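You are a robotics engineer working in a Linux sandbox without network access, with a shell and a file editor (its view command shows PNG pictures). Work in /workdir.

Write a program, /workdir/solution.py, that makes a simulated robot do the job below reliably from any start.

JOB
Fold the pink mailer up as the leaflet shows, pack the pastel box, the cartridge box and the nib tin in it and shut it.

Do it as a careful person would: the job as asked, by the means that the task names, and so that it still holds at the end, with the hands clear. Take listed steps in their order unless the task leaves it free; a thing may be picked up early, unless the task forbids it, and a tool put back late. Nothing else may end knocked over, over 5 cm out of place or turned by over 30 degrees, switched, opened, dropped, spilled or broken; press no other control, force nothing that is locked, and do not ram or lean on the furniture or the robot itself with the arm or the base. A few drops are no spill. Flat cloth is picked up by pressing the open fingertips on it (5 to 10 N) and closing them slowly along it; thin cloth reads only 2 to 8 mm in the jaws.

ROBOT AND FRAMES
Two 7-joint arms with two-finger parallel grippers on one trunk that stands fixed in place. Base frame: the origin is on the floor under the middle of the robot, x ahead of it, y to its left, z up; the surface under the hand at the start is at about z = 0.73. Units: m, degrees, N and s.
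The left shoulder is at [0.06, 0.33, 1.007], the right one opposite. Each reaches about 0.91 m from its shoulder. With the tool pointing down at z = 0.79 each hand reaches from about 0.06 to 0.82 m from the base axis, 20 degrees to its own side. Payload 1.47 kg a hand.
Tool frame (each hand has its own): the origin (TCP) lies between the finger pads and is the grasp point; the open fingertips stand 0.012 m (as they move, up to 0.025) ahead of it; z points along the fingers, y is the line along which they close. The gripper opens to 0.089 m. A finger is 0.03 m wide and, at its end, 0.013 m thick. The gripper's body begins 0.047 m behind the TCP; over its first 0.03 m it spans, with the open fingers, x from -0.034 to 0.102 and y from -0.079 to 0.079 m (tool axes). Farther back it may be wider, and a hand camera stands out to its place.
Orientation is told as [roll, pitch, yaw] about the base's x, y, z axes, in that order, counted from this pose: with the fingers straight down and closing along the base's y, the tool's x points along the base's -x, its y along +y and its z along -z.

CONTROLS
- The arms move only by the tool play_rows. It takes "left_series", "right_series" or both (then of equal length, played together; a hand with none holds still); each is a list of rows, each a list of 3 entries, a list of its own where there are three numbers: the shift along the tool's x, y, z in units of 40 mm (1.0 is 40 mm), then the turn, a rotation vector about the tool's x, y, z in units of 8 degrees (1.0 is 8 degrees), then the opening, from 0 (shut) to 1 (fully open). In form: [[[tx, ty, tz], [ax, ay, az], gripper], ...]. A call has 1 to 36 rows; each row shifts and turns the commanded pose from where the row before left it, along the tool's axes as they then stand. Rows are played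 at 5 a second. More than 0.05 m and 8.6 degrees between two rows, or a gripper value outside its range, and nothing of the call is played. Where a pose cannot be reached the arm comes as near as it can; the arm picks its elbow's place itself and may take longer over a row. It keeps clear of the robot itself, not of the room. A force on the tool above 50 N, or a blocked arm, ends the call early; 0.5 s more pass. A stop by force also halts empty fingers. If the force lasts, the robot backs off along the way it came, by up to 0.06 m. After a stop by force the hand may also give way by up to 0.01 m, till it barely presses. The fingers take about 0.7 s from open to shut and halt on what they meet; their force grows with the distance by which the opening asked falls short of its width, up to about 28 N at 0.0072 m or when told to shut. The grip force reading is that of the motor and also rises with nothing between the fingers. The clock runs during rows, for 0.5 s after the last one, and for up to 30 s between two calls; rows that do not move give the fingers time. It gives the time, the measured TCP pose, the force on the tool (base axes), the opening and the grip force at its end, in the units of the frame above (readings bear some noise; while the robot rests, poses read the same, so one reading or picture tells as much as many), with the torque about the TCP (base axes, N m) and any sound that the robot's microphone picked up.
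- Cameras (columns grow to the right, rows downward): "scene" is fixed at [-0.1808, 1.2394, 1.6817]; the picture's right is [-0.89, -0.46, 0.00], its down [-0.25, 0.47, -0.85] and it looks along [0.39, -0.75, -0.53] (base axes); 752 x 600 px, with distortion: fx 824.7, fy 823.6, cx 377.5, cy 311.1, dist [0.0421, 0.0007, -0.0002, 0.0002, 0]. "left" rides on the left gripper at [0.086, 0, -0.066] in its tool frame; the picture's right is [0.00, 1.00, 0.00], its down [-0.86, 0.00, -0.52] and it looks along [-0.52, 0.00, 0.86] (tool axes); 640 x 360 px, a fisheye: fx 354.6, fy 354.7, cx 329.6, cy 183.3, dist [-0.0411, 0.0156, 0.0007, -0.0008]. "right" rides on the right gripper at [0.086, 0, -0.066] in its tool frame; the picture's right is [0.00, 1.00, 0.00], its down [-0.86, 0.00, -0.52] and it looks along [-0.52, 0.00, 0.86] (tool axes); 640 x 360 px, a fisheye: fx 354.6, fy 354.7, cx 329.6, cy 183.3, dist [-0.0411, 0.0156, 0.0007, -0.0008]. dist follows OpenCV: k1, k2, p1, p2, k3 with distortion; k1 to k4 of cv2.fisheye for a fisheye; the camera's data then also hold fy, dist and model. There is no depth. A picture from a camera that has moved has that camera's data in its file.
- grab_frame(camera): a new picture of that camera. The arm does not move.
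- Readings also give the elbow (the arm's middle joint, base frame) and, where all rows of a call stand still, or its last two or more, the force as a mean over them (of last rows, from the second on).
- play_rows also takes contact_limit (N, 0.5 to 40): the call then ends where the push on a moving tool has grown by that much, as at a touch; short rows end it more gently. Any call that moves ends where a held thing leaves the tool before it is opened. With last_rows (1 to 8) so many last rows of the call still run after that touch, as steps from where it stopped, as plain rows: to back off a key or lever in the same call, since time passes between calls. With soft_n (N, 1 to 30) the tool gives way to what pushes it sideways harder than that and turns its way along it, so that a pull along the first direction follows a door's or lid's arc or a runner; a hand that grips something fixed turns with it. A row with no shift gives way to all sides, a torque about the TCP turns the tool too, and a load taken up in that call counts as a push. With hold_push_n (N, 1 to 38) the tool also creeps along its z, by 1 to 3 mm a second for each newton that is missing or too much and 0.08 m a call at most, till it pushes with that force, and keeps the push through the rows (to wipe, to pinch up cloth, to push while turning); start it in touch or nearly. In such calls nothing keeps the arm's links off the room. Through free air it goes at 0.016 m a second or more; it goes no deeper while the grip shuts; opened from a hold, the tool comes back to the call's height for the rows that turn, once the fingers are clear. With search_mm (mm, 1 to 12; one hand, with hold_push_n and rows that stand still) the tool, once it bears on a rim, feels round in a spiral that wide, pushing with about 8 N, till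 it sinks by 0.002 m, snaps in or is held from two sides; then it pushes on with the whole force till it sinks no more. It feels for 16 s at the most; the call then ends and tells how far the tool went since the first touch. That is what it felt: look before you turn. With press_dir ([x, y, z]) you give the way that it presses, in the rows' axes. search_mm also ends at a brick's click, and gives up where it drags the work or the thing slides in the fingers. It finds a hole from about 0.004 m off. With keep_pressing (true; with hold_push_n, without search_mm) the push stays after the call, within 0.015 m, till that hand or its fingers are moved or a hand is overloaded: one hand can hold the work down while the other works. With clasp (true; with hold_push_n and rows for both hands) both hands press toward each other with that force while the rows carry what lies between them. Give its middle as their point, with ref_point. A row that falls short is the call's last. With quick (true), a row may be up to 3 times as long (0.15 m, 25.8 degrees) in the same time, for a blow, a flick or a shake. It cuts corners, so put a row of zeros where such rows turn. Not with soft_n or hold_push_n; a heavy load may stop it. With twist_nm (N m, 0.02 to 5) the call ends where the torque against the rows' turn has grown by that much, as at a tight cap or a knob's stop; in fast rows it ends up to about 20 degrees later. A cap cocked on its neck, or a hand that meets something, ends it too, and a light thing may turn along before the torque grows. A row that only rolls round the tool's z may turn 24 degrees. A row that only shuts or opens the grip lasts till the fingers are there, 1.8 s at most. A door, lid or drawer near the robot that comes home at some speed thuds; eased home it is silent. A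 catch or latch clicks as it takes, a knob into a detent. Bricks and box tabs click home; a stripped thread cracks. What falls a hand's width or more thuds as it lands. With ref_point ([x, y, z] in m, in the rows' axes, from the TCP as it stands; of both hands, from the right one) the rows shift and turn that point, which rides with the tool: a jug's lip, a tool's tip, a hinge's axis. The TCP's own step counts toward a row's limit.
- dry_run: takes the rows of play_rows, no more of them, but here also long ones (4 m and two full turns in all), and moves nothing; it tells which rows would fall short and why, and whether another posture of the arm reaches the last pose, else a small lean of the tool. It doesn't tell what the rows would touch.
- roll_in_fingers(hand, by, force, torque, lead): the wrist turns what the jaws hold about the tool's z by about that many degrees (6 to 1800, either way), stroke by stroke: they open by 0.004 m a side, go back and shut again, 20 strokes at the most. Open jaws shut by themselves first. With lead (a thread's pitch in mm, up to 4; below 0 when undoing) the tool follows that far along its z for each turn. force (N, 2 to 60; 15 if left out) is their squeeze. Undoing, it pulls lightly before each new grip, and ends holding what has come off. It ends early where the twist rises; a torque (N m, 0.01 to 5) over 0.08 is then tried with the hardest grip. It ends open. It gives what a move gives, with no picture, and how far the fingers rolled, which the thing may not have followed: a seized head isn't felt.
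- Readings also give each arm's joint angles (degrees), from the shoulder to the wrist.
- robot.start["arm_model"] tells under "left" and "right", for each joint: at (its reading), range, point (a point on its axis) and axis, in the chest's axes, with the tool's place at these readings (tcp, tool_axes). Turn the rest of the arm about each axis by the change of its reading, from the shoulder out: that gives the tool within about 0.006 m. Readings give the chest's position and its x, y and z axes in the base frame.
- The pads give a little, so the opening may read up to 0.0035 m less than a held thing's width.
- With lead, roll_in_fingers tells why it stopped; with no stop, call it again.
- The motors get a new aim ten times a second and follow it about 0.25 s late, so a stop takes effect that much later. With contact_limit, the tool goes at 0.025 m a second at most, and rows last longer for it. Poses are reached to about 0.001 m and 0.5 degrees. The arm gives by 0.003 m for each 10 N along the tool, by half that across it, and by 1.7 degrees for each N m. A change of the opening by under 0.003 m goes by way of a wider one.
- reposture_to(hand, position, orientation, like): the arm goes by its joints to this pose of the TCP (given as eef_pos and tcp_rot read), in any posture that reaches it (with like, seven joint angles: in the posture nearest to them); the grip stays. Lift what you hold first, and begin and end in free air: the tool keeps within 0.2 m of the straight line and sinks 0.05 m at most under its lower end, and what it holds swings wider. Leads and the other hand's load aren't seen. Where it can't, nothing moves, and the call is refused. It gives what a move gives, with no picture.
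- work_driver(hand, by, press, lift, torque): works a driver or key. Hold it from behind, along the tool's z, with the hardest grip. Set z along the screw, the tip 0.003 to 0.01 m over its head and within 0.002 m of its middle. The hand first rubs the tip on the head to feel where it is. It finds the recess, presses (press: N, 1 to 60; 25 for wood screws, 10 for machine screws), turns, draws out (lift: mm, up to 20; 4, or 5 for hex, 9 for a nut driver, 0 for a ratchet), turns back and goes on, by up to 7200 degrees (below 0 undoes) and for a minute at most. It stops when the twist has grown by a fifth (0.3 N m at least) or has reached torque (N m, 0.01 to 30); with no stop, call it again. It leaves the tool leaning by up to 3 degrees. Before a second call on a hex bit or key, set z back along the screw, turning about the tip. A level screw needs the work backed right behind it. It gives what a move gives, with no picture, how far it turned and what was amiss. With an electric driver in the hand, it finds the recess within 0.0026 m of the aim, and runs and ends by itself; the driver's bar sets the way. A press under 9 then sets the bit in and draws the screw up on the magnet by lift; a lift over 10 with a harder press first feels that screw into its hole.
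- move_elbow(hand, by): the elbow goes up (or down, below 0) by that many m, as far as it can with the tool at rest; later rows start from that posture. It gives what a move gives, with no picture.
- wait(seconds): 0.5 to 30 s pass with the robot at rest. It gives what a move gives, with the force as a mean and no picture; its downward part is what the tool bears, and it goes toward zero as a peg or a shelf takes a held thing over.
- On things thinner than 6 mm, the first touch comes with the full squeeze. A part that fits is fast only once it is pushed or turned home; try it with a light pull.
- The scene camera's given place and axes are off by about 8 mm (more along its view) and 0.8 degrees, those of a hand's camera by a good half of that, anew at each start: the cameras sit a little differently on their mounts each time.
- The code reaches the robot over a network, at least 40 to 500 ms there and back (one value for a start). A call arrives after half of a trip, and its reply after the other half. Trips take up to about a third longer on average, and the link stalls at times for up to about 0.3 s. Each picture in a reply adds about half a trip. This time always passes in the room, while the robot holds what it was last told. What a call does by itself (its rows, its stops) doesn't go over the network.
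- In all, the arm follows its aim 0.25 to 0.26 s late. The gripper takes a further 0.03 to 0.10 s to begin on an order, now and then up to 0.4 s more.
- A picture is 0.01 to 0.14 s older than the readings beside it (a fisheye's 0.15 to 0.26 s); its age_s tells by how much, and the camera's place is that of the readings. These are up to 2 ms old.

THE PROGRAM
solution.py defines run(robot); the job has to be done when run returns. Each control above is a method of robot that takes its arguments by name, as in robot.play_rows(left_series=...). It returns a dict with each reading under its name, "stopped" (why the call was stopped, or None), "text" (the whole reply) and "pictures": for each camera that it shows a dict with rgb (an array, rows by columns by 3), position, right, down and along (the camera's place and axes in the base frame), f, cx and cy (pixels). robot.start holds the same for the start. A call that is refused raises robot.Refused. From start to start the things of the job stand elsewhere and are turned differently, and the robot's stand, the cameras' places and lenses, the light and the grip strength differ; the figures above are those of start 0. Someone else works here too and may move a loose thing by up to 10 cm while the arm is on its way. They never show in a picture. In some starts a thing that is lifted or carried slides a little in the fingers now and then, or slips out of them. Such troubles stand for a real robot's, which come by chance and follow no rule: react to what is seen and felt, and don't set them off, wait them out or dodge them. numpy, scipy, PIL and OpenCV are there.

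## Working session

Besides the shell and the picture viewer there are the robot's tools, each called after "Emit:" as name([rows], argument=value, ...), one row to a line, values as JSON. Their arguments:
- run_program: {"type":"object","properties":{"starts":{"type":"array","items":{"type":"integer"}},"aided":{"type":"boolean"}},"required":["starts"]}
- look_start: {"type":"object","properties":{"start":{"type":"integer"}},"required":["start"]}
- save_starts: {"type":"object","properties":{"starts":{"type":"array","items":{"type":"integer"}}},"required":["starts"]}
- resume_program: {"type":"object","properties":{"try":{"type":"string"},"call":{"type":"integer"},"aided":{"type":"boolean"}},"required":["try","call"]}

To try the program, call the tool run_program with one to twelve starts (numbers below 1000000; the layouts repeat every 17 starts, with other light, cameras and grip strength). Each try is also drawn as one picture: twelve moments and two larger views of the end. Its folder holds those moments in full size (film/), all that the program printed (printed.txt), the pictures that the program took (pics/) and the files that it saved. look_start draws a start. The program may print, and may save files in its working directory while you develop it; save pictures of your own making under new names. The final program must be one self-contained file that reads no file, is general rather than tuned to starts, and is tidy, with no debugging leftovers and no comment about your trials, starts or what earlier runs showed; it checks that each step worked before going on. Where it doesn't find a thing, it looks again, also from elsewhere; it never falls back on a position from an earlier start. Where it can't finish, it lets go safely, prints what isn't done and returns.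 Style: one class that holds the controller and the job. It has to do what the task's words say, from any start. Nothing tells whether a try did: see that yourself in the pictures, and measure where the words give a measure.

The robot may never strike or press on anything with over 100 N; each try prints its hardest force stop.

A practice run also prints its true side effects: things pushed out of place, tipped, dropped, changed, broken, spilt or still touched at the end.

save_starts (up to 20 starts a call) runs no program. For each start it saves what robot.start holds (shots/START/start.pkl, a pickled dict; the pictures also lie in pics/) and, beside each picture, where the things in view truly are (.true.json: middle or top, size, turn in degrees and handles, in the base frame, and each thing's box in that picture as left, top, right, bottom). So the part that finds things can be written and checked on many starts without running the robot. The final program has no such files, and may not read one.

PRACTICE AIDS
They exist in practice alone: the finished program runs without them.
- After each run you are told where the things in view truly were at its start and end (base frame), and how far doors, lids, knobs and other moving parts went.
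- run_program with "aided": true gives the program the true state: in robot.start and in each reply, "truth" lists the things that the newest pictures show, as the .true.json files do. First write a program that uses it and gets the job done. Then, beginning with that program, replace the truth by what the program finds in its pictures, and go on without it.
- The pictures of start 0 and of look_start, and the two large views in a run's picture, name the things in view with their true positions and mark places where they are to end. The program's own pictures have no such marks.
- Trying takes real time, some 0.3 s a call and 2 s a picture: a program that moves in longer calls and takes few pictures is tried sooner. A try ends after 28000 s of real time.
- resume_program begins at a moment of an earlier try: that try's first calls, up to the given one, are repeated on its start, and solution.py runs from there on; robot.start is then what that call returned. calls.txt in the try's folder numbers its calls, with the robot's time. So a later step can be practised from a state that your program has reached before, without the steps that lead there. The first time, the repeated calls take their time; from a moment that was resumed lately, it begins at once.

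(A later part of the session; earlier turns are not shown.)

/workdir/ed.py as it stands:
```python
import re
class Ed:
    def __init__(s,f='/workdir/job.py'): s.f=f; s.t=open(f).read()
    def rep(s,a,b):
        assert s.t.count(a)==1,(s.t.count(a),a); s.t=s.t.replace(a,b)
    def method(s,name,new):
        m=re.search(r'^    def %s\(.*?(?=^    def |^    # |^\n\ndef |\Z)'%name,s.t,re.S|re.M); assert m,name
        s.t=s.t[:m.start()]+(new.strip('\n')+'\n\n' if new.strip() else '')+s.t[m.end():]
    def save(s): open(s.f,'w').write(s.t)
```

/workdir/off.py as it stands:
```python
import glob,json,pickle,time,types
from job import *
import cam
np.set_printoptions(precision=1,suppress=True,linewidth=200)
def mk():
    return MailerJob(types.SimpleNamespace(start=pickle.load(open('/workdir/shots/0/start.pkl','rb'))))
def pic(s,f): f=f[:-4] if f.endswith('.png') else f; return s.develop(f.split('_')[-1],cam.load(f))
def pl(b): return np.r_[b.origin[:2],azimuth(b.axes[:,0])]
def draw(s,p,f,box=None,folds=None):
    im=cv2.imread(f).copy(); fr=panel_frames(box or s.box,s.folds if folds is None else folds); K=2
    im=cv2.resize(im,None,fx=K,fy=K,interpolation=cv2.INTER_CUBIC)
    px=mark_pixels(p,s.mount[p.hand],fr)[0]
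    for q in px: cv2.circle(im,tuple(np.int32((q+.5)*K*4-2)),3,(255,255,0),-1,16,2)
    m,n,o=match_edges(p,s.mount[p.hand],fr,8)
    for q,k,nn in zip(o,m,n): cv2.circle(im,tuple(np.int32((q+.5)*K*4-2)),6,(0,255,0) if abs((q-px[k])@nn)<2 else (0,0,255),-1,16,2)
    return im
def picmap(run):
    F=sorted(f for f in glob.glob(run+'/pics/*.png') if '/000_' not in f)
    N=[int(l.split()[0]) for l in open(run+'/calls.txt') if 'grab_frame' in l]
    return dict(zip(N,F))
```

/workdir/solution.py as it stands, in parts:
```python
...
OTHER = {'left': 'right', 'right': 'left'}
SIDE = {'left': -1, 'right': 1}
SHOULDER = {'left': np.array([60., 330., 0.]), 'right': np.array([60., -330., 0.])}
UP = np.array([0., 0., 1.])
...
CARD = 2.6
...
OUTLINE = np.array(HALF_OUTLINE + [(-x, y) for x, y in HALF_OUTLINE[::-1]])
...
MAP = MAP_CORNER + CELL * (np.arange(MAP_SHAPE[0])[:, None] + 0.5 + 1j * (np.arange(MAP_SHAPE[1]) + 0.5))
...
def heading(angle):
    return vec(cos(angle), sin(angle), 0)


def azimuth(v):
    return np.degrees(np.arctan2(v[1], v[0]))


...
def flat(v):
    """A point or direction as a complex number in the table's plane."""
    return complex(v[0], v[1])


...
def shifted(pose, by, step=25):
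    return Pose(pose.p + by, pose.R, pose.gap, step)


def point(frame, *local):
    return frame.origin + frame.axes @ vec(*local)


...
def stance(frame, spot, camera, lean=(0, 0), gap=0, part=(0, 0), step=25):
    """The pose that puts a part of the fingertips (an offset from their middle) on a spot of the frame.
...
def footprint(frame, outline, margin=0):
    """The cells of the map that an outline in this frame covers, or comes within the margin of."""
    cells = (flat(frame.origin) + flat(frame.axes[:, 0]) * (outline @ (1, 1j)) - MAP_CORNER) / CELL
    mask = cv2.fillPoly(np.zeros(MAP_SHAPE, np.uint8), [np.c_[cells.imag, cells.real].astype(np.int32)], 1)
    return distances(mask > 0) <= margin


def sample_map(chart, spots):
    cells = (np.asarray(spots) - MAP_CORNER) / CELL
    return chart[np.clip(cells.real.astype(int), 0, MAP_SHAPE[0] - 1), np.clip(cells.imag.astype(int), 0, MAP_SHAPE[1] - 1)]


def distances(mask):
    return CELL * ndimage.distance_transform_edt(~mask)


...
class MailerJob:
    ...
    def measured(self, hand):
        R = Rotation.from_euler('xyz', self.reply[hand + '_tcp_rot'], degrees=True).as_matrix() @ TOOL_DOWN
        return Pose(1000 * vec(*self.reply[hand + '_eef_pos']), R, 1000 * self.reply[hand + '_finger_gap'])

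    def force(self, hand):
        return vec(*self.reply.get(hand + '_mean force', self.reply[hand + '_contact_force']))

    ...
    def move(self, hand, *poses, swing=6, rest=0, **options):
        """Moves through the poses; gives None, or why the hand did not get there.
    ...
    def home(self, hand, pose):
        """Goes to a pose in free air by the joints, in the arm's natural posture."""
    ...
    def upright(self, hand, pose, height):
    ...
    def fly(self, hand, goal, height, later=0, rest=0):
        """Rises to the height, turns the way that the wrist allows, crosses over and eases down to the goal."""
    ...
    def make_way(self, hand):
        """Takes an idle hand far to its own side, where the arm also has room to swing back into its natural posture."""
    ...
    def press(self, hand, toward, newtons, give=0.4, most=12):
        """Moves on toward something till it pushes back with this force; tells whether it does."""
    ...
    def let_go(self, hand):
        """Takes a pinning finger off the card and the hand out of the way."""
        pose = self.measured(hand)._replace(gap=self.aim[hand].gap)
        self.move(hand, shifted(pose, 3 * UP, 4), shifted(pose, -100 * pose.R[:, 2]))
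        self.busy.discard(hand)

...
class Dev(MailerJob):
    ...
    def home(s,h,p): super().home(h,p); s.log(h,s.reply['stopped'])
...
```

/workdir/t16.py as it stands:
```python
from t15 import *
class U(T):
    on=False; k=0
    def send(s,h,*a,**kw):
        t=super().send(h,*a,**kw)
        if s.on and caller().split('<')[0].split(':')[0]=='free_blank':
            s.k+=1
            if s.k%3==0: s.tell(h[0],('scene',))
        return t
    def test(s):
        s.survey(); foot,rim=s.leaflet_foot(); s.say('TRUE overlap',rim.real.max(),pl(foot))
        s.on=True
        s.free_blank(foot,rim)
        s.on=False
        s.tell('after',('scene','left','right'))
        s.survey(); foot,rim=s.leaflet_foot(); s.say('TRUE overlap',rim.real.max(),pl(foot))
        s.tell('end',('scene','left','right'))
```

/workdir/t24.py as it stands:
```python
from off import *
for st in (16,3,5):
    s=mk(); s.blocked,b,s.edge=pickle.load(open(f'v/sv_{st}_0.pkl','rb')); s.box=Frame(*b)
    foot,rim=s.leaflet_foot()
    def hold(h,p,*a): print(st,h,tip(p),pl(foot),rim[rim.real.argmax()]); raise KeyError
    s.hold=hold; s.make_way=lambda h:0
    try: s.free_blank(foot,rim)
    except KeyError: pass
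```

```bash
cd /workdir; for d in runs/156_start*; do echo == $d; cat $d/printed.txt | tail -3; grep "^!\|^MARK\|^PUSH" $d/log.txt | grep -v "let_go.*left the tool\|click" | cut -c1-190; done
```

```text
== runs/156_start33
DONE 10
PUSH ('right', 81, np.float64(154.0)) [ 415.8 -125.9   -5.2]
PUSH ('right', 81, np.float64(104.0)) [433.6 -44.  -31.8]
PUSH ('right', 8, np.float64(44.0)) [381.5 -47.8 -47.1]
PUSH ('right', 70, np.float64(62.0)) [309.3 -37.7 -90. ]
MARK after prepare [] call 167 t 403.8 wall 422
!  174 right fly:402<fold_front:1320 stopped in row 3 (left hand): the held thing left the tool; the commanded pose is now the measured one
MARK after fold_front [] call 196 t 497.8 wall 498
MARK after fold_back [] call 232 t 614.2 wall 613
MARK after fold_ears ['right'] call 256 t 675.3 wall 677
MARK after fold_ears ['left'] call 276 t 730.0 wall 735
!  298 left latch_side:1172<fold_side:1363 stopped in row 2 (left hand): the held thing left the tool; the commanded pose is now the measured one
MARK after fold_side ['left'] call 313 t 817.0 wall 849
MARK after fold_side ['right'] call 346 t 894.2 wall 939
MARK after fold_lid_flaps [] call 381 t 998.4 wall 1041
MARK after pack [] call 434 t 1111.1 wall 1170
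MARK after shut [] call 455 t 1156.9 wall 1221
== runs/156_start37
DONE 10
PUSH ('right', 18, np.float64(82.0)) [ 525.4 -109.8  178.1]
PUSH ('right', 69, np.float64(128.0)) [ 396.7  -73.  -103.1]
PUSH ('left', 9, np.float64(28.0)) [ 387.4  -84.5 -102.6]
PUSH ('right', 36, np.float64(28.0)) [404.6 -75.  -90.1]
!  151 left push_blank:984<place_blank:902 stopped in row 4 (left hand): the force on the tool passed its limit at 50 N (the readings are from after the stop); the commanded pose is now the 
PUSH ('left', 29, np.float64(8.0)) [403.7 -76.2 -91.4]
MARK after prepare [] call 169 t 421.9 wall 427
MARK after fold_front [] call 199 t 517.3 wall 503
MARK after fold_back [] call 230 t 617.8 wall 601
MARK after fold_ears ['right'] call 252 t 671.7 wall 657
MARK after fold_ears ['left'] call 271 t 723.8 wall 714
!  298 left latch_side:1172<fold_side:1363 stopped in row 8 (left hand): the held thing left the tool; the commanded pose is now the measured one
MARK after fold_side ['left'] call 309 t 824.0 wall 834
MARK after fold_side ['right'] call 345 t 905.3 wall 928
MARK after fold_lid_flaps [] call 380 t 1008.1 wall 1027
MARK after pack [] call 434 t 1122.4 wall 1155
MARK after shut [] call 454 t 1167.2 wall 1199
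== runs/156_start39
DONE 10
!  17 left hold:441<free_blank:865 left hand out of reach, approached as far as the arm can: row 6 (row 6: the arm is stretched; short by 0.007 m and 0.0 degrees)
!  34 left free_blank:871<prepare:1309 the right forearm leant on something, up to 15 N stopped in row 21 (left hand): the arm was blocked (hand on the other arm); the commanded pose is now 
!  35 right free_blank:876<prepare:1309 the right forearm leant on something, up to 8 N stopped in row 5 (left hand): the arm was blocked (hand on the other arm); the commanded pose is now t
!  36 left free_blank:876<prepare:1309 stopped in row 6 (left hand): the arm was blocked (hand on something outside); the commanded pose is now the measured one
!  53 right free_blank:876<prepare:1309 right hand out of reach, approached as far as the arm can: row 1 (row 1: the arm is stretched; short by 0.004 m and 0.0 degrees)
!  54 right free_blank:876<prepare:1309 right hand out of reach, approached as far as the arm can: row 2 (row 2: the arm is stretched; short by 0.004 m and 0.0 degrees)
!  55 right free_blank:876<prepare:1309 right hand out of reach, approached as far as the arm can: row 2 (row 2: the arm is stretched; short by 0.003 m and 0.0 degrees)
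!  56 right free_blank:876<prepare:1309 right hand out of reach, approached as far as the arm can: row 3 (row 3: the arm is stretched; short by 0.004 m and 0.0 degrees)
!  57 right free_blank:876<prepare:1309 right hand out of reach, approached as far as the arm can: row 2 (row 2: the arm is stretched; short by 0.004 m and 0.0 degrees)
!  75 left fly:402<hold:440 left hand out of reach, approached as far as the arm can: row 13 (row 13: the arm is stretched; short by 0.026 m and 4.0 degrees)
!  76 left hold:441<free_blank:865 left hand out of reach, approached as far as the arm can: row 1 (row 1: the arm is stretched; short by 0.016 m and 2.0 degrees)
!  127 right free_blank:876<prepare:1309 right hand out of reach, approached as far as the arm can: row 2 (row 2: the arm is stretched; short by 0.004 m and 0.0 degrees)
!  128 right free_blank:876<prepare:1309 right hand out of reach, approached as far as the arm can: row 3 (row 3: the arm is stretched; short by 0.005 m and 0.0 degrees)
!  129 right free_blank:876<prepare:1309 right hand out of reach, approached as far as the arm can: row 2 (row 2: the arm is stretched; short by 0.003 m and 0.0 degrees)
!  130 right free_blank:876<prepare:1309 right hand out of reach, approached as far as the arm can: row 2 (row 2: the arm is stretched; short by 0.004 m and 0.0 degrees)
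!  131 right free_blank:876<prepare:1309 right hand out of reach, approached as far as the arm can: row 4 (row 4: the arm is stretched; short by 0.004 m and 0.0 degrees)
!  132 right free_blank:876<prepare:1309 right hand out of reach, approached as far as the arm can: row 2 (row 2: the arm is stretched; short by 0.003 m and 0.0 degrees)
!  133 right free_blank:876<prepare:1309 right hand out of reach, approached as far as the arm can: row 2 (row 2: the arm is stretched; short by 0.003 m and 0.0 degrees)
!  134 right free_blank:876<prepare:1309 right hand out of reach, approached as far as the arm can: row 2 (row 2: the arm is stretched; short by 0.004 m and 0.0 degrees)
!  135 right free_blank:876<prepare:1309 right hand out of reach, approached as far as the arm can: row 2 (row 2: the arm is stretched; short by 0.004 m and 0.0 degrees)
!  136 right free_blank:876<prepare:1309 right hand out of reach, approached as far as the arm can: row 2 (row 2: the arm is stretched; short by 0.004 m and 0.0 degrees)
!  137 right free_blank:876<prepare:1309 right hand out of reach, approached as far as the arm can: row 3 (row 3: the arm is stretched; short by 0.004 m and 0.0 degrees)
!  138 right free_blank:876<prepare:1309 right hand out of reach, approached as far as the arm can: row 2 (row 2: the arm is stretched; short by 0.005 m and 0.0 degrees)
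!  139 right free_blank:876<prepare:1309 right hand out of reach, approached as far as the arm can: row 2 (row 2: the arm is stretched; short by 0.004 m and 0.0 degrees)
!  140 right free_blank:876<prepare:1309 right hand out of reach, approached as far as the arm can: row 1 (row 1: the arm is stretched; short by 0.003 m and 0.0 degrees)
!  141 right free_blank:876<prepare:1309 right hand out of reach, approached as far as the arm can: row 2 (row 2: the arm is stretched; short by 0.004 m and 0.0 degrees)
!  142 right free_blank:876<prepare:1309 right hand out of reach, approached as far as the arm can: row 2 (row 2: the arm is stretched; short by 0.005 m and 0.0 degrees)
!  143 right free_blank:876<prepare:1309 right hand out of reach, approached as far as the arm can: row 2 (row 2: the arm is stretched; short by 0.004 m and 0.0 degrees)
!  144 right free_blank:876<prepare:1309 right hand out of reach, approached as far as the arm can: row 2 (row 2: the arm is stretched; short by 0.005 m and 0.0 degrees)
!  145 right free_blank:876<prepare:1309 right hand out of reach, approached as far as the arm can: row 2 (row 2: the arm is stretched; short by 0.004 m and 0.0 degrees)
!  146 right free_blank:876<prepare:1309 right hand out of reach, approached as far as the arm can: row 4 (row 4: the arm is stretched; short by 0.004 m and 0.0 degrees)
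!  147 right free_blank:876<prepare:1309 right hand out of reach, approached as far as the arm can: row 2 (row 2: the arm is stretched; short by 0.004 m and 0.0 degrees)
!  148 right free_blank:876<prepare:1309 right hand out of reach, approached as far as the arm can: row 2 (row 2: the arm is stretched; short by 0.003 m and 0.0 degrees)
!  149 right free_blank:876<prepare:1309 right hand out of reach, approached as far as the arm can: row 2 (row 2: the arm is stretched; short by 0.004 m and 0.0 degrees)
!  150 right free_blank:876<prepare:1309 right hand out of reach, approached as far as the arm can: row 3 (row 3: the arm is stretched; short by 0.004 m and 0.0 degrees)
!  151 right free_blank:876<prepare:1309 right hand out of reach, approached as far as the arm can: row 2 (row 2: the arm is stretched; short by 0.004 m and 0.0 degrees)
!  152 right free_blank:876<prepare:1309 right hand out of reach, approached as far as the arm can: row 2 (row 2: the arm is stretched; short by 0.003 m and 0.0 degrees)
!  153 right free_blank:876<prepare:1309 right hand out of reach, approached as far as the arm can: row 2 (row 2: the arm is stretched; short by 0.004 m and 0.0 degrees)
!  154 right free_blank:876<prepare:1309 right hand out of reach, approached as far as the arm can: row 2 (row 2: the arm is stretched; short by 0.003 m and 0.0 degrees)
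!  155 right free_blank:876<prepare:1309 right hand out of reach, approached as far as the arm can: row 2 (row 2: the arm is stretched; short by 0.004 m and 0.0 degrees)
!  156 right free_blank:876<prepare:1309 right hand out of reach, approached as far as the arm can: row 2 (row 2: the arm is stretched; short by 0.004 m and 0.0 degrees)
!  157 right free_blank:876<prepare:1309 right hand out of reach, approached as far as the arm can: row 3 (row 3: the arm is stretched; short by 0.005 m and 0.0 degrees)
!  158 right free_blank:876<prepare:1309 right hand out of reach, approached as far as the arm can: row 3 (row 3: the arm is stretched; short by 0.004 m and 0.0 degrees)
!  159 right free_blank:876<prepare:1309 right hand out of reach, approached as far as the arm can: row 2 (row 2: the arm is stretched; short by 0.004 m and 0.0 degrees)
!  160 right free_blank:876<prepare:1309 right hand out of reach, approached as far as the arm can: row 2 (row 2: the arm is stretched; short by 0.004 m and 0.0 degrees)
!  161 right free_blank:876<prepare:1309 right hand out of reach, approached as far as the arm can: row 3 (row 3: the arm is stretched; short by 0.003 m and 0.0 degrees)
!  162 right free_blank:876<prepare:1309 right hand out of reach, approached as far as the arm can: row 2 (row 2: the arm is stretched; short by 0.004 m and 0.0 degrees)
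!  163 right free_blank:876<prepare:1309 right hand out of reach, approached as far as the arm can: row 2 (row 2: the arm is stretched; short by 0.004 m and 0.0 degrees)
!  164 right free_blank:876<prepare:1309 right hand out of reach, approached as far as the arm can: row 3 (row 3: the arm is stretched; short by 0.003 m and 0.0 degrees)
!  165 right free_blank:876<prepare:1309 right hand out of reach, approached as far as the arm can: row 2 (row 2: the arm is stretched; short by 0.004 m and 0.0 degrees)
!  166 right free_blank:876<prepare:1309 right hand out of reach, approached as far as the arm can: row 2 (row 2: the arm is stretched; short by 0.004 m and 0.0 degrees)
!  167 right free_blank:876<prepare:1309 right hand out of reach, approached as far as the arm can: row 2 (row 2: the arm is stretched; short by 0.003 m and 0.0 degrees)
!  168 right free_blank:876<prepare:1309 right hand out of reach, approached as far as the arm can: row 2 (row 2: the arm is stretched; short by 0.004 m and 0.0 degrees)
!  169 right free_blank:876<prepare:1309 right hand out of reach, approached as far as the arm can: row 2 (row 2: the arm is stretched; short by 0.004 m and 0.0 degrees)
!  170 right free_blank:876<prepare:1309 right hand out of reach, approached as far as the arm can: row 2 (row 2: the arm is stretched; short by 0.005 m and 0.0 degrees)
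!  171 right free_blank:876<prepare:1309 right hand out of reach, approached as far as the arm can: row 2 (row 2: the arm is stretched; short by 0.003 m and 0.0 degrees)
!  172 right free_blank:876<prepare:1309 right hand out of reach, approached as far as the arm can: row 2 (row 2: the arm is stretched; short by 0.005 m and 0.0 degrees)
!  173 right free_blank:876<prepare:1309 right hand out of reach, approached as far as the arm can: row 4 (row 4: the arm is stretched; short by 0.004 m and 0.0 degrees)
!  174 right free_blank:876<prepare:1309 right hand out of reach, approached as far as the arm can: row 2 (row 2: the arm is stretched; short by 0.004 m and 0.0 degrees)
!  175 right free_blank:876<prepare:1309 right hand out of reach, approached as far as the arm can: row 2 (row 2: the arm is stretched; short by 0.004 m and 0.0 degrees)
!  176 right free_blank:876<prepare:1309 right hand out of reach, approached as far as the arm can: row 3 (row 3: the arm is stretched; short by 0.004 m and 0.0 degrees)
!  177 right free_blank:876<prepare:1309 right hand out of reach, approached as far as the arm can: row 2 (row 2: the arm is stretched; short by 0.004 m and 0.0 degrees)
!  178 right free_blank:876<prepare:1309 right hand out of reach, approached as far as the arm can: row 2 (row 2: the arm is stretched; short by 0.003 m and 0.0 degrees)
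!  179 right free_blank:876<prepare:1309 right hand out of reach, approached as far as the arm can: row 3 (row 3: the arm is stretched; short by 0.004 m and 0.0 degrees)
!  180 right free_blank:876<prepare:1309 right hand out of reach, approached as far as the arm can: row 2 (row 2: the arm is stretched; short by 0.005 m and 0.0 degrees)
!  181 right free_blank:876<prepare:1309 right hand out of reach, approached as far as the arm can: row 2 (row 2: the arm is stretched; short by 0.003 m and 0.0 degrees)
!  182 right free_blank:876<prepare:1309 right hand out of reach, approached as far as the arm can: row 2 (row 2: the arm is stretched; short by 0.004 m and 0.0 degrees)
!  183 right free_blank:876<prepare:1309 right hand out of reach, approached as far as the arm can: row 2 (row 2: the arm is stretched; short by 0.004 m and 0.0 degrees)
!  184 right free_blank:876<prepare:1309 right hand out of reach, approached as far as the arm can: row 2 (row 2: the arm is stretched; short by 0.003 m and 0.0 degrees)
!  185 right free_blank:876<prepare:1309 right hand out of reach, approached as far as the arm can: row 2 (row 2: the arm is stretched; short by 0.003 m and 0.0 degrees)
!  186 right free_blank:876<prepare:1309 right hand out of reach, approached as far as the arm can: row 2 (row 2: the arm is stretched; short by 0.004 m and 0.0 degrees)
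!  187 right free_blank:876<prepare:1309 right hand out of reach, approached as far as the arm can: row 2 (row 2: the arm is stretched; short by 0.004 m and 0.0 degrees)
!  188 right free_blank:876<prepare:1309 right hand out of reach, approached as far as the arm can: row 2 (row 2: the arm is stretched; short by 0.004 m and 0.0 degrees)
!  207 right hold:441<free_blank:865 stopped in row 13 (right hand): the force on the tool passed its limit at 50 N (the readings are from after the stop); the commanded pose is now the meas
!  209 right hold:447<free_blank:865 stopped in row 1 (right hand): the force on the tool passed its limit at 50 N (the readings are from after the stop); the commanded pose is now the measu
< truncated lines 116-270 >
...hort by 0.004 m and 0.0 degrees)
!  378 left free_blank:876<prepare:1309 left hand out of reach, approached as far as the arm can: row 2 (row 2: the arm is stretched; short by 0.004 m and 0.0 degrees)
!  379 left free_blank:876<prepare:1309 left hand out of reach, approached as far as the arm can: row 4 (row 4: the arm is stretched; short by 0.004 m and 0.0 degrees)
!  380 left free_blank:876<prepare:1309 left hand out of reach, approached as far as the arm can: row 2 (row 2: the arm is stretched; short by 0.004 m and 0.0 degrees)
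!  381 left free_blank:876<prepare:1309 left hand out of reach, approached as far as the arm can: row 2 (row 2: the arm is stretched; short by 0.004 m and 0.0 degrees)
!  382 left free_blank:876<prepare:1309 left hand out of reach, approached as far as the arm can: row 2 (row 2: the arm is stretched; short by 0.005 m and 0.0 degrees)
!  383 left free_blank:876<prepare:1309 left hand out of reach, approached as far as the arm can: row 2 (row 2: the arm is stretched; short by 0.004 m and 0.0 degrees)
!  384 left free_blank:876<prepare:1309 left hand out of reach, approached as far as the arm can: row 2 (row 2: the arm is stretched; short by 0.004 m and 0.0 degrees)
!  385 left free_blank:876<prepare:1309 left hand out of reach, approached as far as the arm can: row 2 (row 2: the arm is stretched; short by 0.003 m and 0.0 degrees)
!  386 left free_blank:876<prepare:1309 left hand out of reach, approached as far as the arm can: row 2 (row 2: the arm is stretched; short by 0.005 m and 0.0 degrees)
!  387 left free_blank:876<prepare:1309 left hand out of reach, approached as far as the arm can: row 2 (row 2: the arm is stretched; short by 0.004 m and 0.0 degrees)
!  388 left free_blank:876<prepare:1309 left hand out of reach, approached as far as the arm can: row 2 (row 2: the arm is stretched; short by 0.005 m and 0.0 degrees)
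!  389 left free_blank:876<prepare:1309 left hand out of reach, approached as far as the arm can: row 5 (row 5: the arm is stretched; short by 0.004 m and 0.0 degrees)
!  390 left free_blank:876<prepare:1309 left hand out of reach, approached as far as the arm can: row 2 (row 2: the arm is stretched; short by 0.004 m and 0.0 degrees)
!  391 left free_blank:876<prepare:1309 left hand out of reach, approached as far as the arm can: row 2 (row 2: the arm is stretched; short by 0.003 m and 0.0 degrees)
!  392 left free_blank:876<prepare:1309 left hand out of reach, approached as far as the arm can: row 2 (row 2: the arm is stretched; short by 0.004 m and 0.0 degrees)
!  393 left free_blank:876<prepare:1309 left hand out of reach, approached as far as the arm can: row 2 (row 2: the arm is stretched; short by 0.003 m and 0.0 degrees)
!  394 left free_blank:876<prepare:1309 left hand out of reach, approached as far as the arm can: row 2 (row 2: the arm is stretched; short by 0.005 m and 0.0 degrees)
!  395 left free_blank:876<prepare:1309 left hand out of reach, approached as far as the arm can: row 2 (row 2: the arm is stretched; short by 0.003 m and 0.0 degrees)
!  396 left free_blank:876<prepare:1309 left hand out of reach, approached as far as the arm can: row 2 (row 2: the arm is stretched; short by 0.003 m and 0.0 degrees)
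!  397 left free_blank:876<prepare:1309 left hand out of reach, approached as far as the arm can: row 2 (row 2: the arm is stretched; short by 0.005 m and 0.0 degrees)
!  398 left free_blank:876<prepare:1309 left hand out of reach, approached as far as the arm can: row 4 (row 4: the arm is stretched; short by 0.005 m and 0.0 degrees)
!  399 left free_blank:876<prepare:1309 left hand out of reach, approached as far as the arm can: row 2 (row 2: the arm is stretched; short by 0.004 m and 0.0 degrees)
!  400 left free_blank:876<prepare:1309 left hand out of reach, approached as far as the arm can: row 2 (row 2: the arm is stretched; short by 0.003 m and 0.0 degrees)
!  401 left free_blank:876<prepare:1309 left hand out of reach, approached as far as the arm can: row 2 (row 2: the arm is stretched; short by 0.004 m and 0.0 degrees)
!  402 left free_blank:876<prepare:1309 left hand out of reach, approached as far as the arm can: row 2 (row 2: the arm is stretched; short by 0.004 m and 0.0 degrees)
!  403 left free_blank:876<prepare:1309 left hand out of reach, approached as far as the arm can: row 2 (row 2: the arm is stretched; short by 0.004 m and 0.0 degrees)
!  404 left free_blank:876<prepare:1309 left hand out of reach, approached as far as the arm can: row 2 (row 2: the arm is stretched; short by 0.003 m and 0.0 degrees)
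!  405 left free_blank:876<prepare:1309 left hand out of reach, approached as far as the arm can: row 3 (row 3: the arm is stretched; short by 0.004 m and 0.0 degrees)
!  406 left free_blank:876<prepare:1309 left hand out of reach, approached as far as the arm can: row 2 (row 2: the arm is stretched; short by 0.004 m and 0.0 degrees)
!  407 left free_blank:876<prepare:1309 left hand out of reach, approached as far as the arm can: row 2 (row 2: the arm is stretched; short by 0.005 m and 0.0 degrees)
!  408 left free_blank:876<prepare:1309 left hand out of reach, approached as far as the arm can: row 2 (row 2: the arm is stretched; short by 0.003 m and 0.0 degrees)
!  409 left free_blank:876<prepare:1309 left hand out of reach, approached as far as the arm can: row 2 (row 2: the arm is stretched; short by 0.003 m and 0.0 degrees)
!  410 left free_blank:876<prepare:1309 left hand out of reach, approached as far as the arm can: row 2 (row 2: the arm is stretched; short by 0.004 m and 0.0 degrees)
!  411 left free_blank:876<prepare:1309 left hand out of reach, approached as far as the arm can: row 2 (row 2: the arm is stretched; short by 0.004 m and 0.0 degrees)
!  412 left free_blank:876<prepare:1309 left hand out of reach, approached as far as the arm can: row 2 (row 2: the arm is stretched; short by 0.004 m and 0.0 degrees)
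!  413 left free_blank:876<prepare:1309 left hand out of reach, approached as far as the arm can: row 2 (row 2: the arm is stretched; short by 0.005 m and 0.0 degrees)
!  414 left free_blank:876<prepare:1309 left hand out of reach, approached as far as the arm can: row 2 (row 2: the arm is stretched; short by 0.003 m and 0.0 degrees)
!  415 left free_blank:876<prepare:1309 left hand out of reach, approached as far as the arm can: row 2 (row 2: the arm is stretched; short by 0.004 m and 0.0 degrees)
!  416 left free_blank:876<prepare:1309 left hand out of reach, approached as far as the arm can: row 2 (row 2: the arm is stretched; short by 0.004 m and 0.0 degrees)
!  417 left free_blank:876<prepare:1309 left hand out of reach, approached as far as the arm can: row 2 (row 2: the arm is stretched; short by 0.004 m and 0.0 degrees)
!  418 left free_blank:876<prepare:1309 left hand out of reach, approached as far as the arm can: row 2 (row 2: the arm is stretched; short by 0.004 m and 0.0 degrees)
!  419 left free_blank:876<prepare:1309 left hand out of reach, approached as far as the arm can: row 2 (row 2: the arm is stretched; short by 0.004 m and 0.0 degrees)
!  420 left free_blank:876<prepare:1309 left hand out of reach, approached as far as the arm can: row 2 (row 2: the arm is stretched; short by 0.004 m and 0.0 degrees)
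!  421 left free_blank:876<prepare:1309 left hand out of reach, approached as far as the arm can: row 2 (row 2: the arm is stretched; short by 0.005 m and 0.0 degrees)
!  422 left free_blank:876<prepare:1309 left hand out of reach, approached as far as the arm can: row 2 (row 2: the arm is stretched; short by 0.004 m and 0.0 degrees)
!  423 left free_blank:876<prepare:1309 left hand out of reach, approached as far as the arm can: row 4 (row 4: the arm is stretched; short by 0.004 m and 0.0 degrees)
!  424 left free_blank:876<prepare:1309 left hand out of reach, approached as far as the arm can: row 2 (row 2: the arm is stretched; short by 0.004 m and 0.0 degrees)
!  425 left free_blank:876<prepare:1309 left hand out of reach, approached as far as the arm can: row 2 (row 2: the arm is stretched; short by 0.004 m and 0.0 degrees)
!  426 left free_blank:876<prepare:1309 left hand out of reach, approached as far as the arm can: row 2 (row 2: the arm is stretched; short by 0.004 m and 0.0 degrees)
!  427 left free_blank:876<prepare:1309 left hand out of reach, approached as far as the arm can: row 2 (row 2: the arm is stretched; short by 0.004 m and 0.0 degrees)
!  428 left free_blank:876<prepare:1309 left hand out of reach, approached as far as the arm can: row 2 (row 2: the arm is stretched; short by 0.005 m and 0.0 degrees)
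!  429 left free_blank:876<prepare:1309 left hand out of reach, approached as far as the arm can: row 2 (row 2: the arm is stretched; short by 0.004 m and 0.0 degrees)
!  430 left free_blank:876<prepare:1309 left hand out of reach, approached as far as the arm can: row 4 (row 4: the arm is stretched; short by 0.003 m and 0.0 degrees)
!  431 left free_blank:876<prepare:1309 left hand out of reach, approached as far as the arm can: row 3 (row 3: the arm is stretched; short by 0.003 m and 0.0 degrees)
!  432 left free_blank:876<prepare:1309 left hand out of reach, approached as far as the arm can: row 2 (row 2: the arm is stretched; short by 0.004 m and 0.0 degrees)
!  433 left free_blank:876<prepare:1309 left hand out of reach, approached as far as the arm can: row 2 (row 2: the arm is stretched; short by 0.004 m and 0.0 degrees)
!  434 left free_blank:876<prepare:1309 left hand out of reach, approached as far as the arm can: row 3 (row 3: the arm is stretched; short by 0.004 m and 0.0 degrees)
!  435 left free_blank:876<prepare:1309 left hand out of reach, approached as far as the arm can: row 2 (row 2: the arm is stretched; short by 0.004 m and 0.0 degrees)
!  436 left free_blank:876<prepare:1309 left hand out of reach, approached as far as the arm can: row 2 (row 2: the arm is stretched; short by 0.003 m and 0.0 degrees)
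!  437 left free_blank:876<prepare:1309 left hand out of reach, approached as far as the arm can: row 2 (row 2: the arm is stretched; short by 0.004 m and 0.0 degrees)
!  438 left free_blank:876<prepare:1309 left hand out of reach, approached as far as the arm can: row 2 (row 2: the arm is stretched; short by 0.003 m and 0.0 degrees)
!  439 left free_blank:876<prepare:1309 left hand out of reach, approached as far as the arm can: row 2 (row 2: the arm is stretched; short by 0.005 m and 0.0 degrees)
!  440 left free_blank:876<prepare:1309 left hand out of reach, approached as far as the arm can: row 2 (row 2: the arm is stretched; short by 0.004 m and 0.0 degrees)
!  441 left free_blank:876<prepare:1309 left hand out of reach, approached as far as the arm can: row 2 (row 2: the arm is stretched; short by 0.004 m and 0.0 degrees)
!  442 left free_blank:876<prepare:1309 left hand out of reach, approached as far as the arm can: row 2 (row 2: the arm is stretched; short by 0.003 m and 0.0 degrees)
!  443 left free_blank:876<prepare:1309 left hand out of reach, approached as far as the arm can: row 2 (row 2: the arm is stretched; short by 0.004 m and 0.0 degrees)
!  444 left free_blank:876<prepare:1309 left hand out of reach, approached as far as the arm can: row 3 (row 3: the arm is stretched; short by 0.004 m and 0.0 degrees)
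!  445 left free_blank:876<prepare:1309 left hand out of reach, approached as far as the arm can: row 2 (row 2: the arm is stretched; short by 0.004 m and 0.0 degrees)
!  446 left free_blank:876<prepare:1309 left hand out of reach, approached as far as the arm can: row 2 (row 2: the arm is stretched; short by 0.004 m and 0.0 degrees)
!  447 left free_blank:876<prepare:1309 left hand out of reach, approached as far as the arm can: row 2 (row 2: the arm is stretched; short by 0.004 m and 0.0 degrees)
!  448 left free_blank:876<prepare:1309 left hand out of reach, approached as far as the arm can: row 2 (row 2: the arm is stretched; short by 0.004 m and 0.0 degrees)
!  449 left free_blank:876<prepare:1309 left hand out of reach, approached as far as the arm can: row 2 (row 2: the arm is stretched; short by 0.005 m and 0.0 degrees)
!  450 left free_blank:876<prepare:1309 left hand out of reach, approached as far as the arm can: row 2 (row 2: the arm is stretched; short by 0.004 m and 0.0 degrees)
!  451 left free_blank:876<prepare:1309 left hand out of reach, approached as far as the arm can: row 2 (row 2: the arm is stretched; short by 0.004 m and 0.0 degrees)
!  452 left free_blank:876<prepare:1309 left hand out of reach, approached as far as the arm can: row 2 (row 2: the arm is stretched; short by 0.003 m and 0.0 degrees)
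!  453 left free_blank:876<prepare:1309 left hand out of reach, approached as far as the arm can: row 2 (row 2: the arm is stretched; short by 0.004 m and 0.0 degrees)
!  454 left free_blank:876<prepare:1309 left hand out of reach, approached as far as the arm can: row 2 (row 2: the arm is stretched; short by 0.004 m and 0.0 degrees)
!  455 left free_blank:876<prepare:1309 left hand out of reach, approached as far as the arm can: row 2 (row 2: the arm is stretched; short by 0.004 m and 0.0 degrees)
!  456 left free_blank:876<prepare:1309 left hand out of reach, approached as far as the arm can: row 3 (row 3: the arm is stretched; short by 0.004 m and 0.0 degrees)
!  457 left free_blank:876<prepare:1309 left hand out of reach, approached as far as the arm can: row 2 (row 2: the arm is stretched; short by 0.004 m and 0.0 degrees)
!  458 left free_blank:876<prepare:1309 left hand out of reach, approached as far as the arm can: row 2 (row 2: the arm is stretched; short by 0.004 m and 0.0 degrees)
!  459 left free_blank:876<prepare:1309 left hand out of reach, approached as far as the arm can: row 4 (row 4: the arm is stretched; short by 0.004 m and 0.0 degrees)
PUSH ('right', 66, np.float64(182.0)) [ 625.7 -102.3 -156.7]
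PUSH ('right', 91, np.float64(128.0)) [ 543.5  -41.  -121.2]
PUSH ('right', 56, np.float64(28.0)) [ 559.8   -3.6 -119.2]
PUSH ('left', 69, np.float64(44.0)) [507.6 -22.2 -90.6]
MARK after prepare [] call 562 t 1053.8 wall 1676
MARK after fold_front [] call 585 t 1130.5 wall 1737
MARK after fold_back [] call 616 t 1233.9 wall 1834
MARK after fold_ears ['right'] call 640 t 1297.6 wall 1889
MARK after fold_ears ['left'] call 659 t 1349.9 wall 1933
!  685 right latch_side:1172<fold_side:1363 stopped in row 1 (left hand): the held thing left the tool; the commanded pose is now the measured one
MARK after fold_side ['left'] call 694 t 1433.8 wall 2015
MARK after fold_side ['right'] call 727 t 1514.3 wall 2097
MARK after fold_lid_flaps [] call 762 t 1621.6 wall 2194
MARK after pack [] call 819 t 1741.2 wall 2339
!  824 left fly:402<shut_lid:1264 left hand out of reach, approached as far as the arm can: row 7 (row 7: the arm is stretched; short by 0.001 m and 3.0 degrees)
MARK after shut [] call 840 t 1790.0 wall 2386
```

```bash
cd /workdir; grep -v "^!" runs/156_start39/log.txt | grep "^  \(1[5-9]\|2[0-9]\|3[0-7]\) " | cut -c1-200 | sed 's/  */ /g' | awk 'NR<3||NR>12'; echo; grep -v "^!" runs/152_start5/log.txt | grep "free_blank:86[68]" | cut -c1-200| sed 's/  */ /g' | head -3;  grep -v "^!" runs/153_start5/log.txt | grep "free_blank:87[02]" | cut -c1-200| sed 's/  */ /g' | head -4; grep "^SEE" runs/156_start39/log.txt | head -4 | cut -c1-90; cat kin.py | head -40
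```

```text
 15 r t=44 fly:402<make_way:413 tip=[342.2 -93.8 277.3] err=[-0.9 -1.5 -2.7] F=[ 0.7 -0.4 -0.2] gap=88.6 q=[-8, -24, -7, 132, -3, 73, 77] el=1295 oF=[ 0. 0.1 -0.1]
 16 l t=48 fly:402<hold:440 tip=[138.4 -12.1 95.7] err=[ 1.8 -0.3 0.4] F=[-0.9 0.5 0.7] gap=3.4 q=[38, 56, 20, 68, -29, 28, 16] el=1126 oF=[ 0. 0.9 -0.3]
 27 l t=69 free_blank:868<prepare:1309 tip=[166. 14.2 11. ] err=[-5.1 11.1 26.3] F=[-4.8 7.1 18. ] gap=4.1 q=[52, 73, -1, 50, -2, 23, 4] el=1045 oF=[-0. -0.2 0.1]
 28 l t=70 press:461<free_blank:867 tip=[166.2 13.8 11. ] err=[-4.9 10.8 26. ] F=[-4.7 5. 18.5] gap=4.1 q=[52, 73, -1, 50, -2, 23, 4] el=1045 oF=[ 0. -0.4 -0.1]
 29 l t=73 free_blank:868<prepare:1309 tip=[171.9 4.6 10.6] err=[-5.1 10.9 25.3] F=[-5.3 6.7 18.2] gap=0.0 q=[53, 70, -1, 54, -3, 21, 5] el=1056 oF=[ 0.2 0.2 -0.1]
 30 l t=74 press:461<free_blank:867 tip=[172.6 4.2 10.5] err=[-4.4 10.6 26. ] F=[-5.4 4. 19.1] gap=0.0 q=[53, 70, -1, 54, -3, 21, 5] el=1057 oF=[-0.3 0.1 0. ]
 31 l t=76 free_blank:868<prepare:1309 tip=[178.6 -4. 10.8] err=[-4.3 11.5 26.2] F=[-5.8 7.2 19.5] gap=0.0 q=[54, 69, -2, 58, -3, 19, 6] el=1063 oF=[ 0.1 -0.2 0.2]
 32 r t=81 fly:402<free_blank:869 tip=[ 49.7 195.9 56.5] err=[-0.6 -0.8 1. ] F=[-0.7 1. -0.1] gap=0.0 q=[-32, 52, 38, 94, 34, 7, -52] el=1153 oF=[-5.9 1.7 22. ]
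 33 r t=83 free_blank:870<prepare:1309 tip=[ 39.1 224. 38.1] err=[3.8 3.4 7.5] F=[ 0.1 0.2 -0.7] gap=0.0 q=[-27, 58, 34, 85, 32, 9, -50] el=1124 oF=[-7.8 -0.8 20.8]
 34 l t=88 free_blank:871<prepare:1309 tip=[179.3 -4.6 11.8] err=[0. 0. 0.] F=[-14. -12.9 34.8] gap=0.0 q=[54, 68, -2, 61, -3, 16, 7] el=1070 oF=[0.1 0.1 0.1]
 35 r t=90 free_blank:876<prepare:1309 tip=[ 33.6 223.9 32.9] err=[0. 0. 0.] F=[0. 0.4 0.1] gap=0.0 q=[-26, 59, 34, 84, 32, 10, -50] el=1118 oF=[ 0.2 -0.3 1.2]
 36 l t=92 free_blank:876<prepare:1309 tip=[177.5 -3.5 11.8] err=[0. 0. 0.] F=[-0.8 -0. 1.7] gap=3.3 q=[54, 68, -1, 61, -3, 16, 6] el=1071 oF=[ 0.1 -0.8 -0.4]
 37 r t=95 free_blank:876<prepare:1309 tip=[ 29. 229.5 30.2] err=[ 0.3 -0.9 -0.1] F=[ 0.4 -0.5 0.8] gap=0.0 q=[-25, 60, 33, 81, 31, 10, -49] el=1112 oF=[-0.1 -0.3 0.8]

 31 r t=70 fly:402<free_blank:866 tip=[ 55.5 199.2 56.3] err=[-0.1 -1. 1. ] F=[ 0.4 -0.3 -0.2] gap=0.0 q=[-34, 54, 39, 96, 17, 4, -38] el=1148 oF=[-6.8 2.4 24.2]
 32 r t=72 free_blank:868 tip=[ 42. 222.7 30.7] err=[ 2. -0.7 0.4] F=[0. 0.1 0.2] gap=0.0 q=[-30, 60, 36, 86, 15, 6, -38] el=1113 oF=[-6.6 3.6 21.9]
 34 r t=76 fly:402<free_blank:870 tip=[ 20.3 185.2 72.6] err=[-0. 8.9 16.9] F=[-0.4 1.2 -0.2] gap=0.1 q=[-30, 52, 38, 97, 12, 0, -30] el=1153 oF=[-2.8 13.1 18.6]
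 35 r t=77 free_blank:872 tip=[ 11.7 185.1 75.3] err=[0. 0. 0.] F=[-1.1 -2.3 0.2] gap=0.1 q=[-31, 54, 39, 96, -1, 0, -18] el=1148 oF=[-0.9 -6.4 3.5]
 37 l t=81 free_blank:872 tip=[173.6 -10.4 10.8] err=[-3.2 11.8 25.8] F=[-8.7 -5.5 25.4] gap=0.0 q=[45, 67, 12, 62, -30, 18, 23] el=1072 oF=[ 0.2 -0.9 0.3]
SEE 14 r calibrate:603<survey:622 [ 650.5 -178.1 -119.8] err None q=0.99/0.4 
SEE 73 r calibrate:603<survey:622 [ 682.9 -232.7 -106. ] err None q=0.99/0.6 
SEE 204 r calibrate:603<survey:622 [ 688.  -240.2 -100.5] err None q=0.99/0.6 
SEE 477 r calibrate:603<survey:622 [ 667.4 -286.8 -127.6] err None q=0.99/0.7 
from core import *
class Chain:
    def __init__(s,start,h):
        m=start['arm_model'][h]; C=vec(*start['chest position']); A=np.array(start['chest axes']).T
        s.at=vec(*m['at']); s.range=np.array(m['range']); s.point=1000*(C+np.array(m['point'])@A.T); s.axis=np.array(m['axis'])@A.T
        s.axis/=np.linalg.norm(s.axis,axis=1)[:,None]
        s.tcp=1000*(C+A@m['tcp']); s.R=A@np.array(m['tool_axes']).T
    def forward(s,q):
        R,t,pts,axes=np.eye(3),np.zeros(3),[],[]
        for p,a,d in zip(s.point,s.axis,q-s.at):
            pts.append(R@p+t); axes.append(R@a); T=turn(a,d); t=t+R@(p-T@p); R=R@T
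        return R@s.tcp+t,R@s.R,np.array(pts),np.array(axes)
    def inverse(s,goal,q,q3=0):
        q=np.array(q,float); q[2]=q3; free=[0,1,3,4,5,6]
        for _ in range(60):
            p,R,pts,axes=s.forward(q)
            e=np.r_[goal.p-p,4*rotvec(goal.R@R.T)]
            if np.abs(e).max()<0.05: return q
            J=np.r_[np.radians(np.cross(axes,p-pts)).T,4*axes.T][:,free]
            d=np.linalg.solve(J.T@J+0.05*np.eye(6),J.T@e); q[free]+=d*min(1,20/np.abs(d).max())
        return None
if __name__=='__main__':
    import pickle
    for i in range(17):
        st=pickle.load(open(f'shots/{i}/start.pkl','rb'))
        print(i,[(np.round(vec(*st[h+'_eef_pos'])*1000).astype(int).tolist(),round(st[h+'_tcp_rot'][2]),np.round(st[h+'_joint angles']).astype(int).tolist()) for h in HANDS],st['chest position'],st['chest axes'][0]) if i<8 else 0
    st=pickle.load(open('shots/0/start.pkl','rb')); C={h:Chain(st,h) for h in HANDS}
    print(C['left'].forward(vec(37,15,1,138,8,25,18))[:2],C['right'].forward(vec(-106,-21,135,130,33,51,20))[0])
    B=Frame(vec(0,0,730),0)
    for h,sg in (('left',1),('right',-1)):
        for x,y in ((350,-100),(450,-100),(550,-100),(750,-100),(450,100),(450,-300)):
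            q=C[h].inverse(B.pose(x,y,10,0),vec(30,10,0,130,0,30,0)); print(h,x,y,q)
```

```bash
cd /workdir; ls runs/152_start5/pics/*scene.png | sed -n 3,5p; python3 - <<'E'
import cv2,glob,numpy as np
a=cv2.imread(sorted(glob.glob('runs/152_start5/pics/*scene.png'))[3]); b=cv2.imread(sorted(glob.glob('runs/153_start5/pics/*scene.png'))[3])
cv2.imwrite('v/a.png',np.hstack([a[100:560,200:700],b[100:560,200:700]]))
E
```

```text
runs/152_start5/pics/037_scene.png
runs/152_start5/pics/042_scene.png
runs/152_start5/pics/045_scene.png
```

View /workdir/v/a.png

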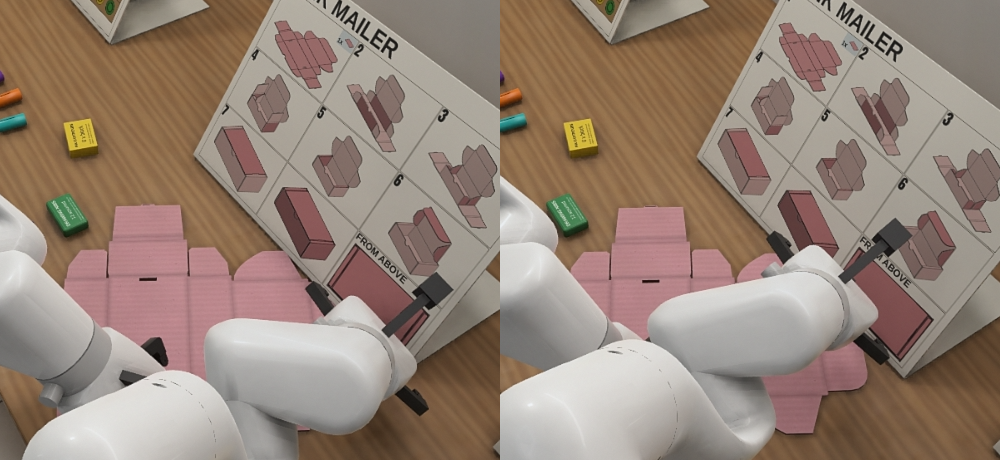

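```bash
cd /workdir; PYTHONPATH=/workdir python3 - <<'E'
from ed import *
e=Ed()
e.method('free_blank','''
    def tow_blank(self, hand, near, way):
        """Pins the blank near a spot and draws it a little against this way, along with the leaflet that rests on it."""
        card = distances(~footprint(self.box, OUTLINE)) > 16
        spots = MAP[np.all([sample_map(card, MAP - run * flat(way)) for run in (0, 22, 44, 66)], 0)]
        spot = spots[(abs(spots - near) + 3 * np.maximum(0, abs(spots - flat(SHOULDER[hand])) - 835)).argmin()]
        back = heading(np.angle(flat(SHOULDER[hand]) - spot, True))[:2]
        slant = np.interp(abs(spot - flat(SHOULDER[hand])), (700, 830), (22, 32))
        camera = azimuth(-back) - 50 * SIDE[hand]
        self.make_way(OTHER[hand])
        self.hold(hand, stance(self.table, (spot.real, spot.imag, CARD), camera, slant * back, 4, 18 * back), 110)
        for _ in range(5):
            self.press(hand, -UP, 34, 0.6, 26 - (self.measured(hand).p - self.aim[hand].p)[2])
            self.move(hand, shifted(self.aim[hand], -11 * way, 2), rest=2)

    def bear_down(self, hand):
        self.move(hand, self.aim[hand], rest=20, hold_push_n=36, keep_pressing=True, press_dir=(-UP @ self.aim[hand].R).tolist())

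    def free_blank(self, foot, rim):
        """Levers the leaflet off the blank's caught corner, with the flap beside that corner as the fulcrum.

        One hand holds the blank; the other slowly pushes the leaflet back, till it gives or stands at the wall.
        """
        corner = rim[rim.real.argmax()]
        side = min((1, -1), key=lambda side: np.min(
            (corner - rim).real / np.maximum(abs(rim - corner), 1), where=side * (rim - corner).imag > 70, initial=1))
        pusher = 'right' if side > 0 else 'left'
        holder, y, way = OTHER[pusher], corner.imag - side * 76, foot.axes[:, 0]
        lean = np.interp(abs(flat(point(foot, 0, y, 0) - SHOULDER[pusher])), (720, 820), (28, 42))

        def on_board(x, z, step):
            return stance(foot, (x + 30, y, z), 0, (-lean, -23 * SIDE[pusher]), part=(15, 0), step=step)
        self.tow_blank(holder, flat(point(foot, -270, y + side * 10, 0)), way)
        self.fly(pusher, on_board(-90, 65, 25), 150)
        self.move(pusher, on_board(-62, 40, 10), rest=2)
        self.bear_down(holder)
        track, felt, z = [-62], [0], 40
        while track[-1] < 70 and len(track) < 70:
            track.append(track[-1] + np.clip((17.5 - felt[-1]) / 2, -1, 6))
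            trouble = self.move(pusher, on_board(track[-1], z, 2), rest=5)
            felt.append(-self.force(pusher) @ way)
            z = np.clip(z + np.clip((self.force(pusher)[2] - 0.7 * felt[-1]) / 2.5, -1.5, 1.5), 26, 40)
            gave, stands = max(felt) > 8 and max(felt[-3:]) < 3, len(track) > 8 and track[-1] < track[-9] + 1.5
            if trouble or gave or stands:
                break
        self.move(pusher, shifted(self.aim[pusher], 40 * (UP - way), 10))
        self.make_way(pusher)
        self.let_go(holder)
        self.home(holder, self.upright(holder, self.aim[holder], 150))
''')
e.save()
E
sed -i "s/caller().split('<')\[0\].split(':')\[0\]=='free_blank'/caller().split('<')[0].split(':')[0] in ('free_blank','bear_down')/" t16.py
python3 t24.py; printf "import sys; sys.path.insert(0,'/workdir')\nfrom t16 import *\ndef run(robot): U(robot).test()\n" > solution.py
```

```text
16 right [479.7 -40.5 739.3] [714.3 -97.8   0. ] (22+0j)
3 left [ 504.1 -247.1  739.6] [ 751.6 -197.    -3. ] (26.000000000000032-6.4304687148203685e-15j)
5 left [ 616.  -313.6  742.1] [ 866.3 -243.4    3. ] (30.99999999999996+1.507834043475121e-14j)
```

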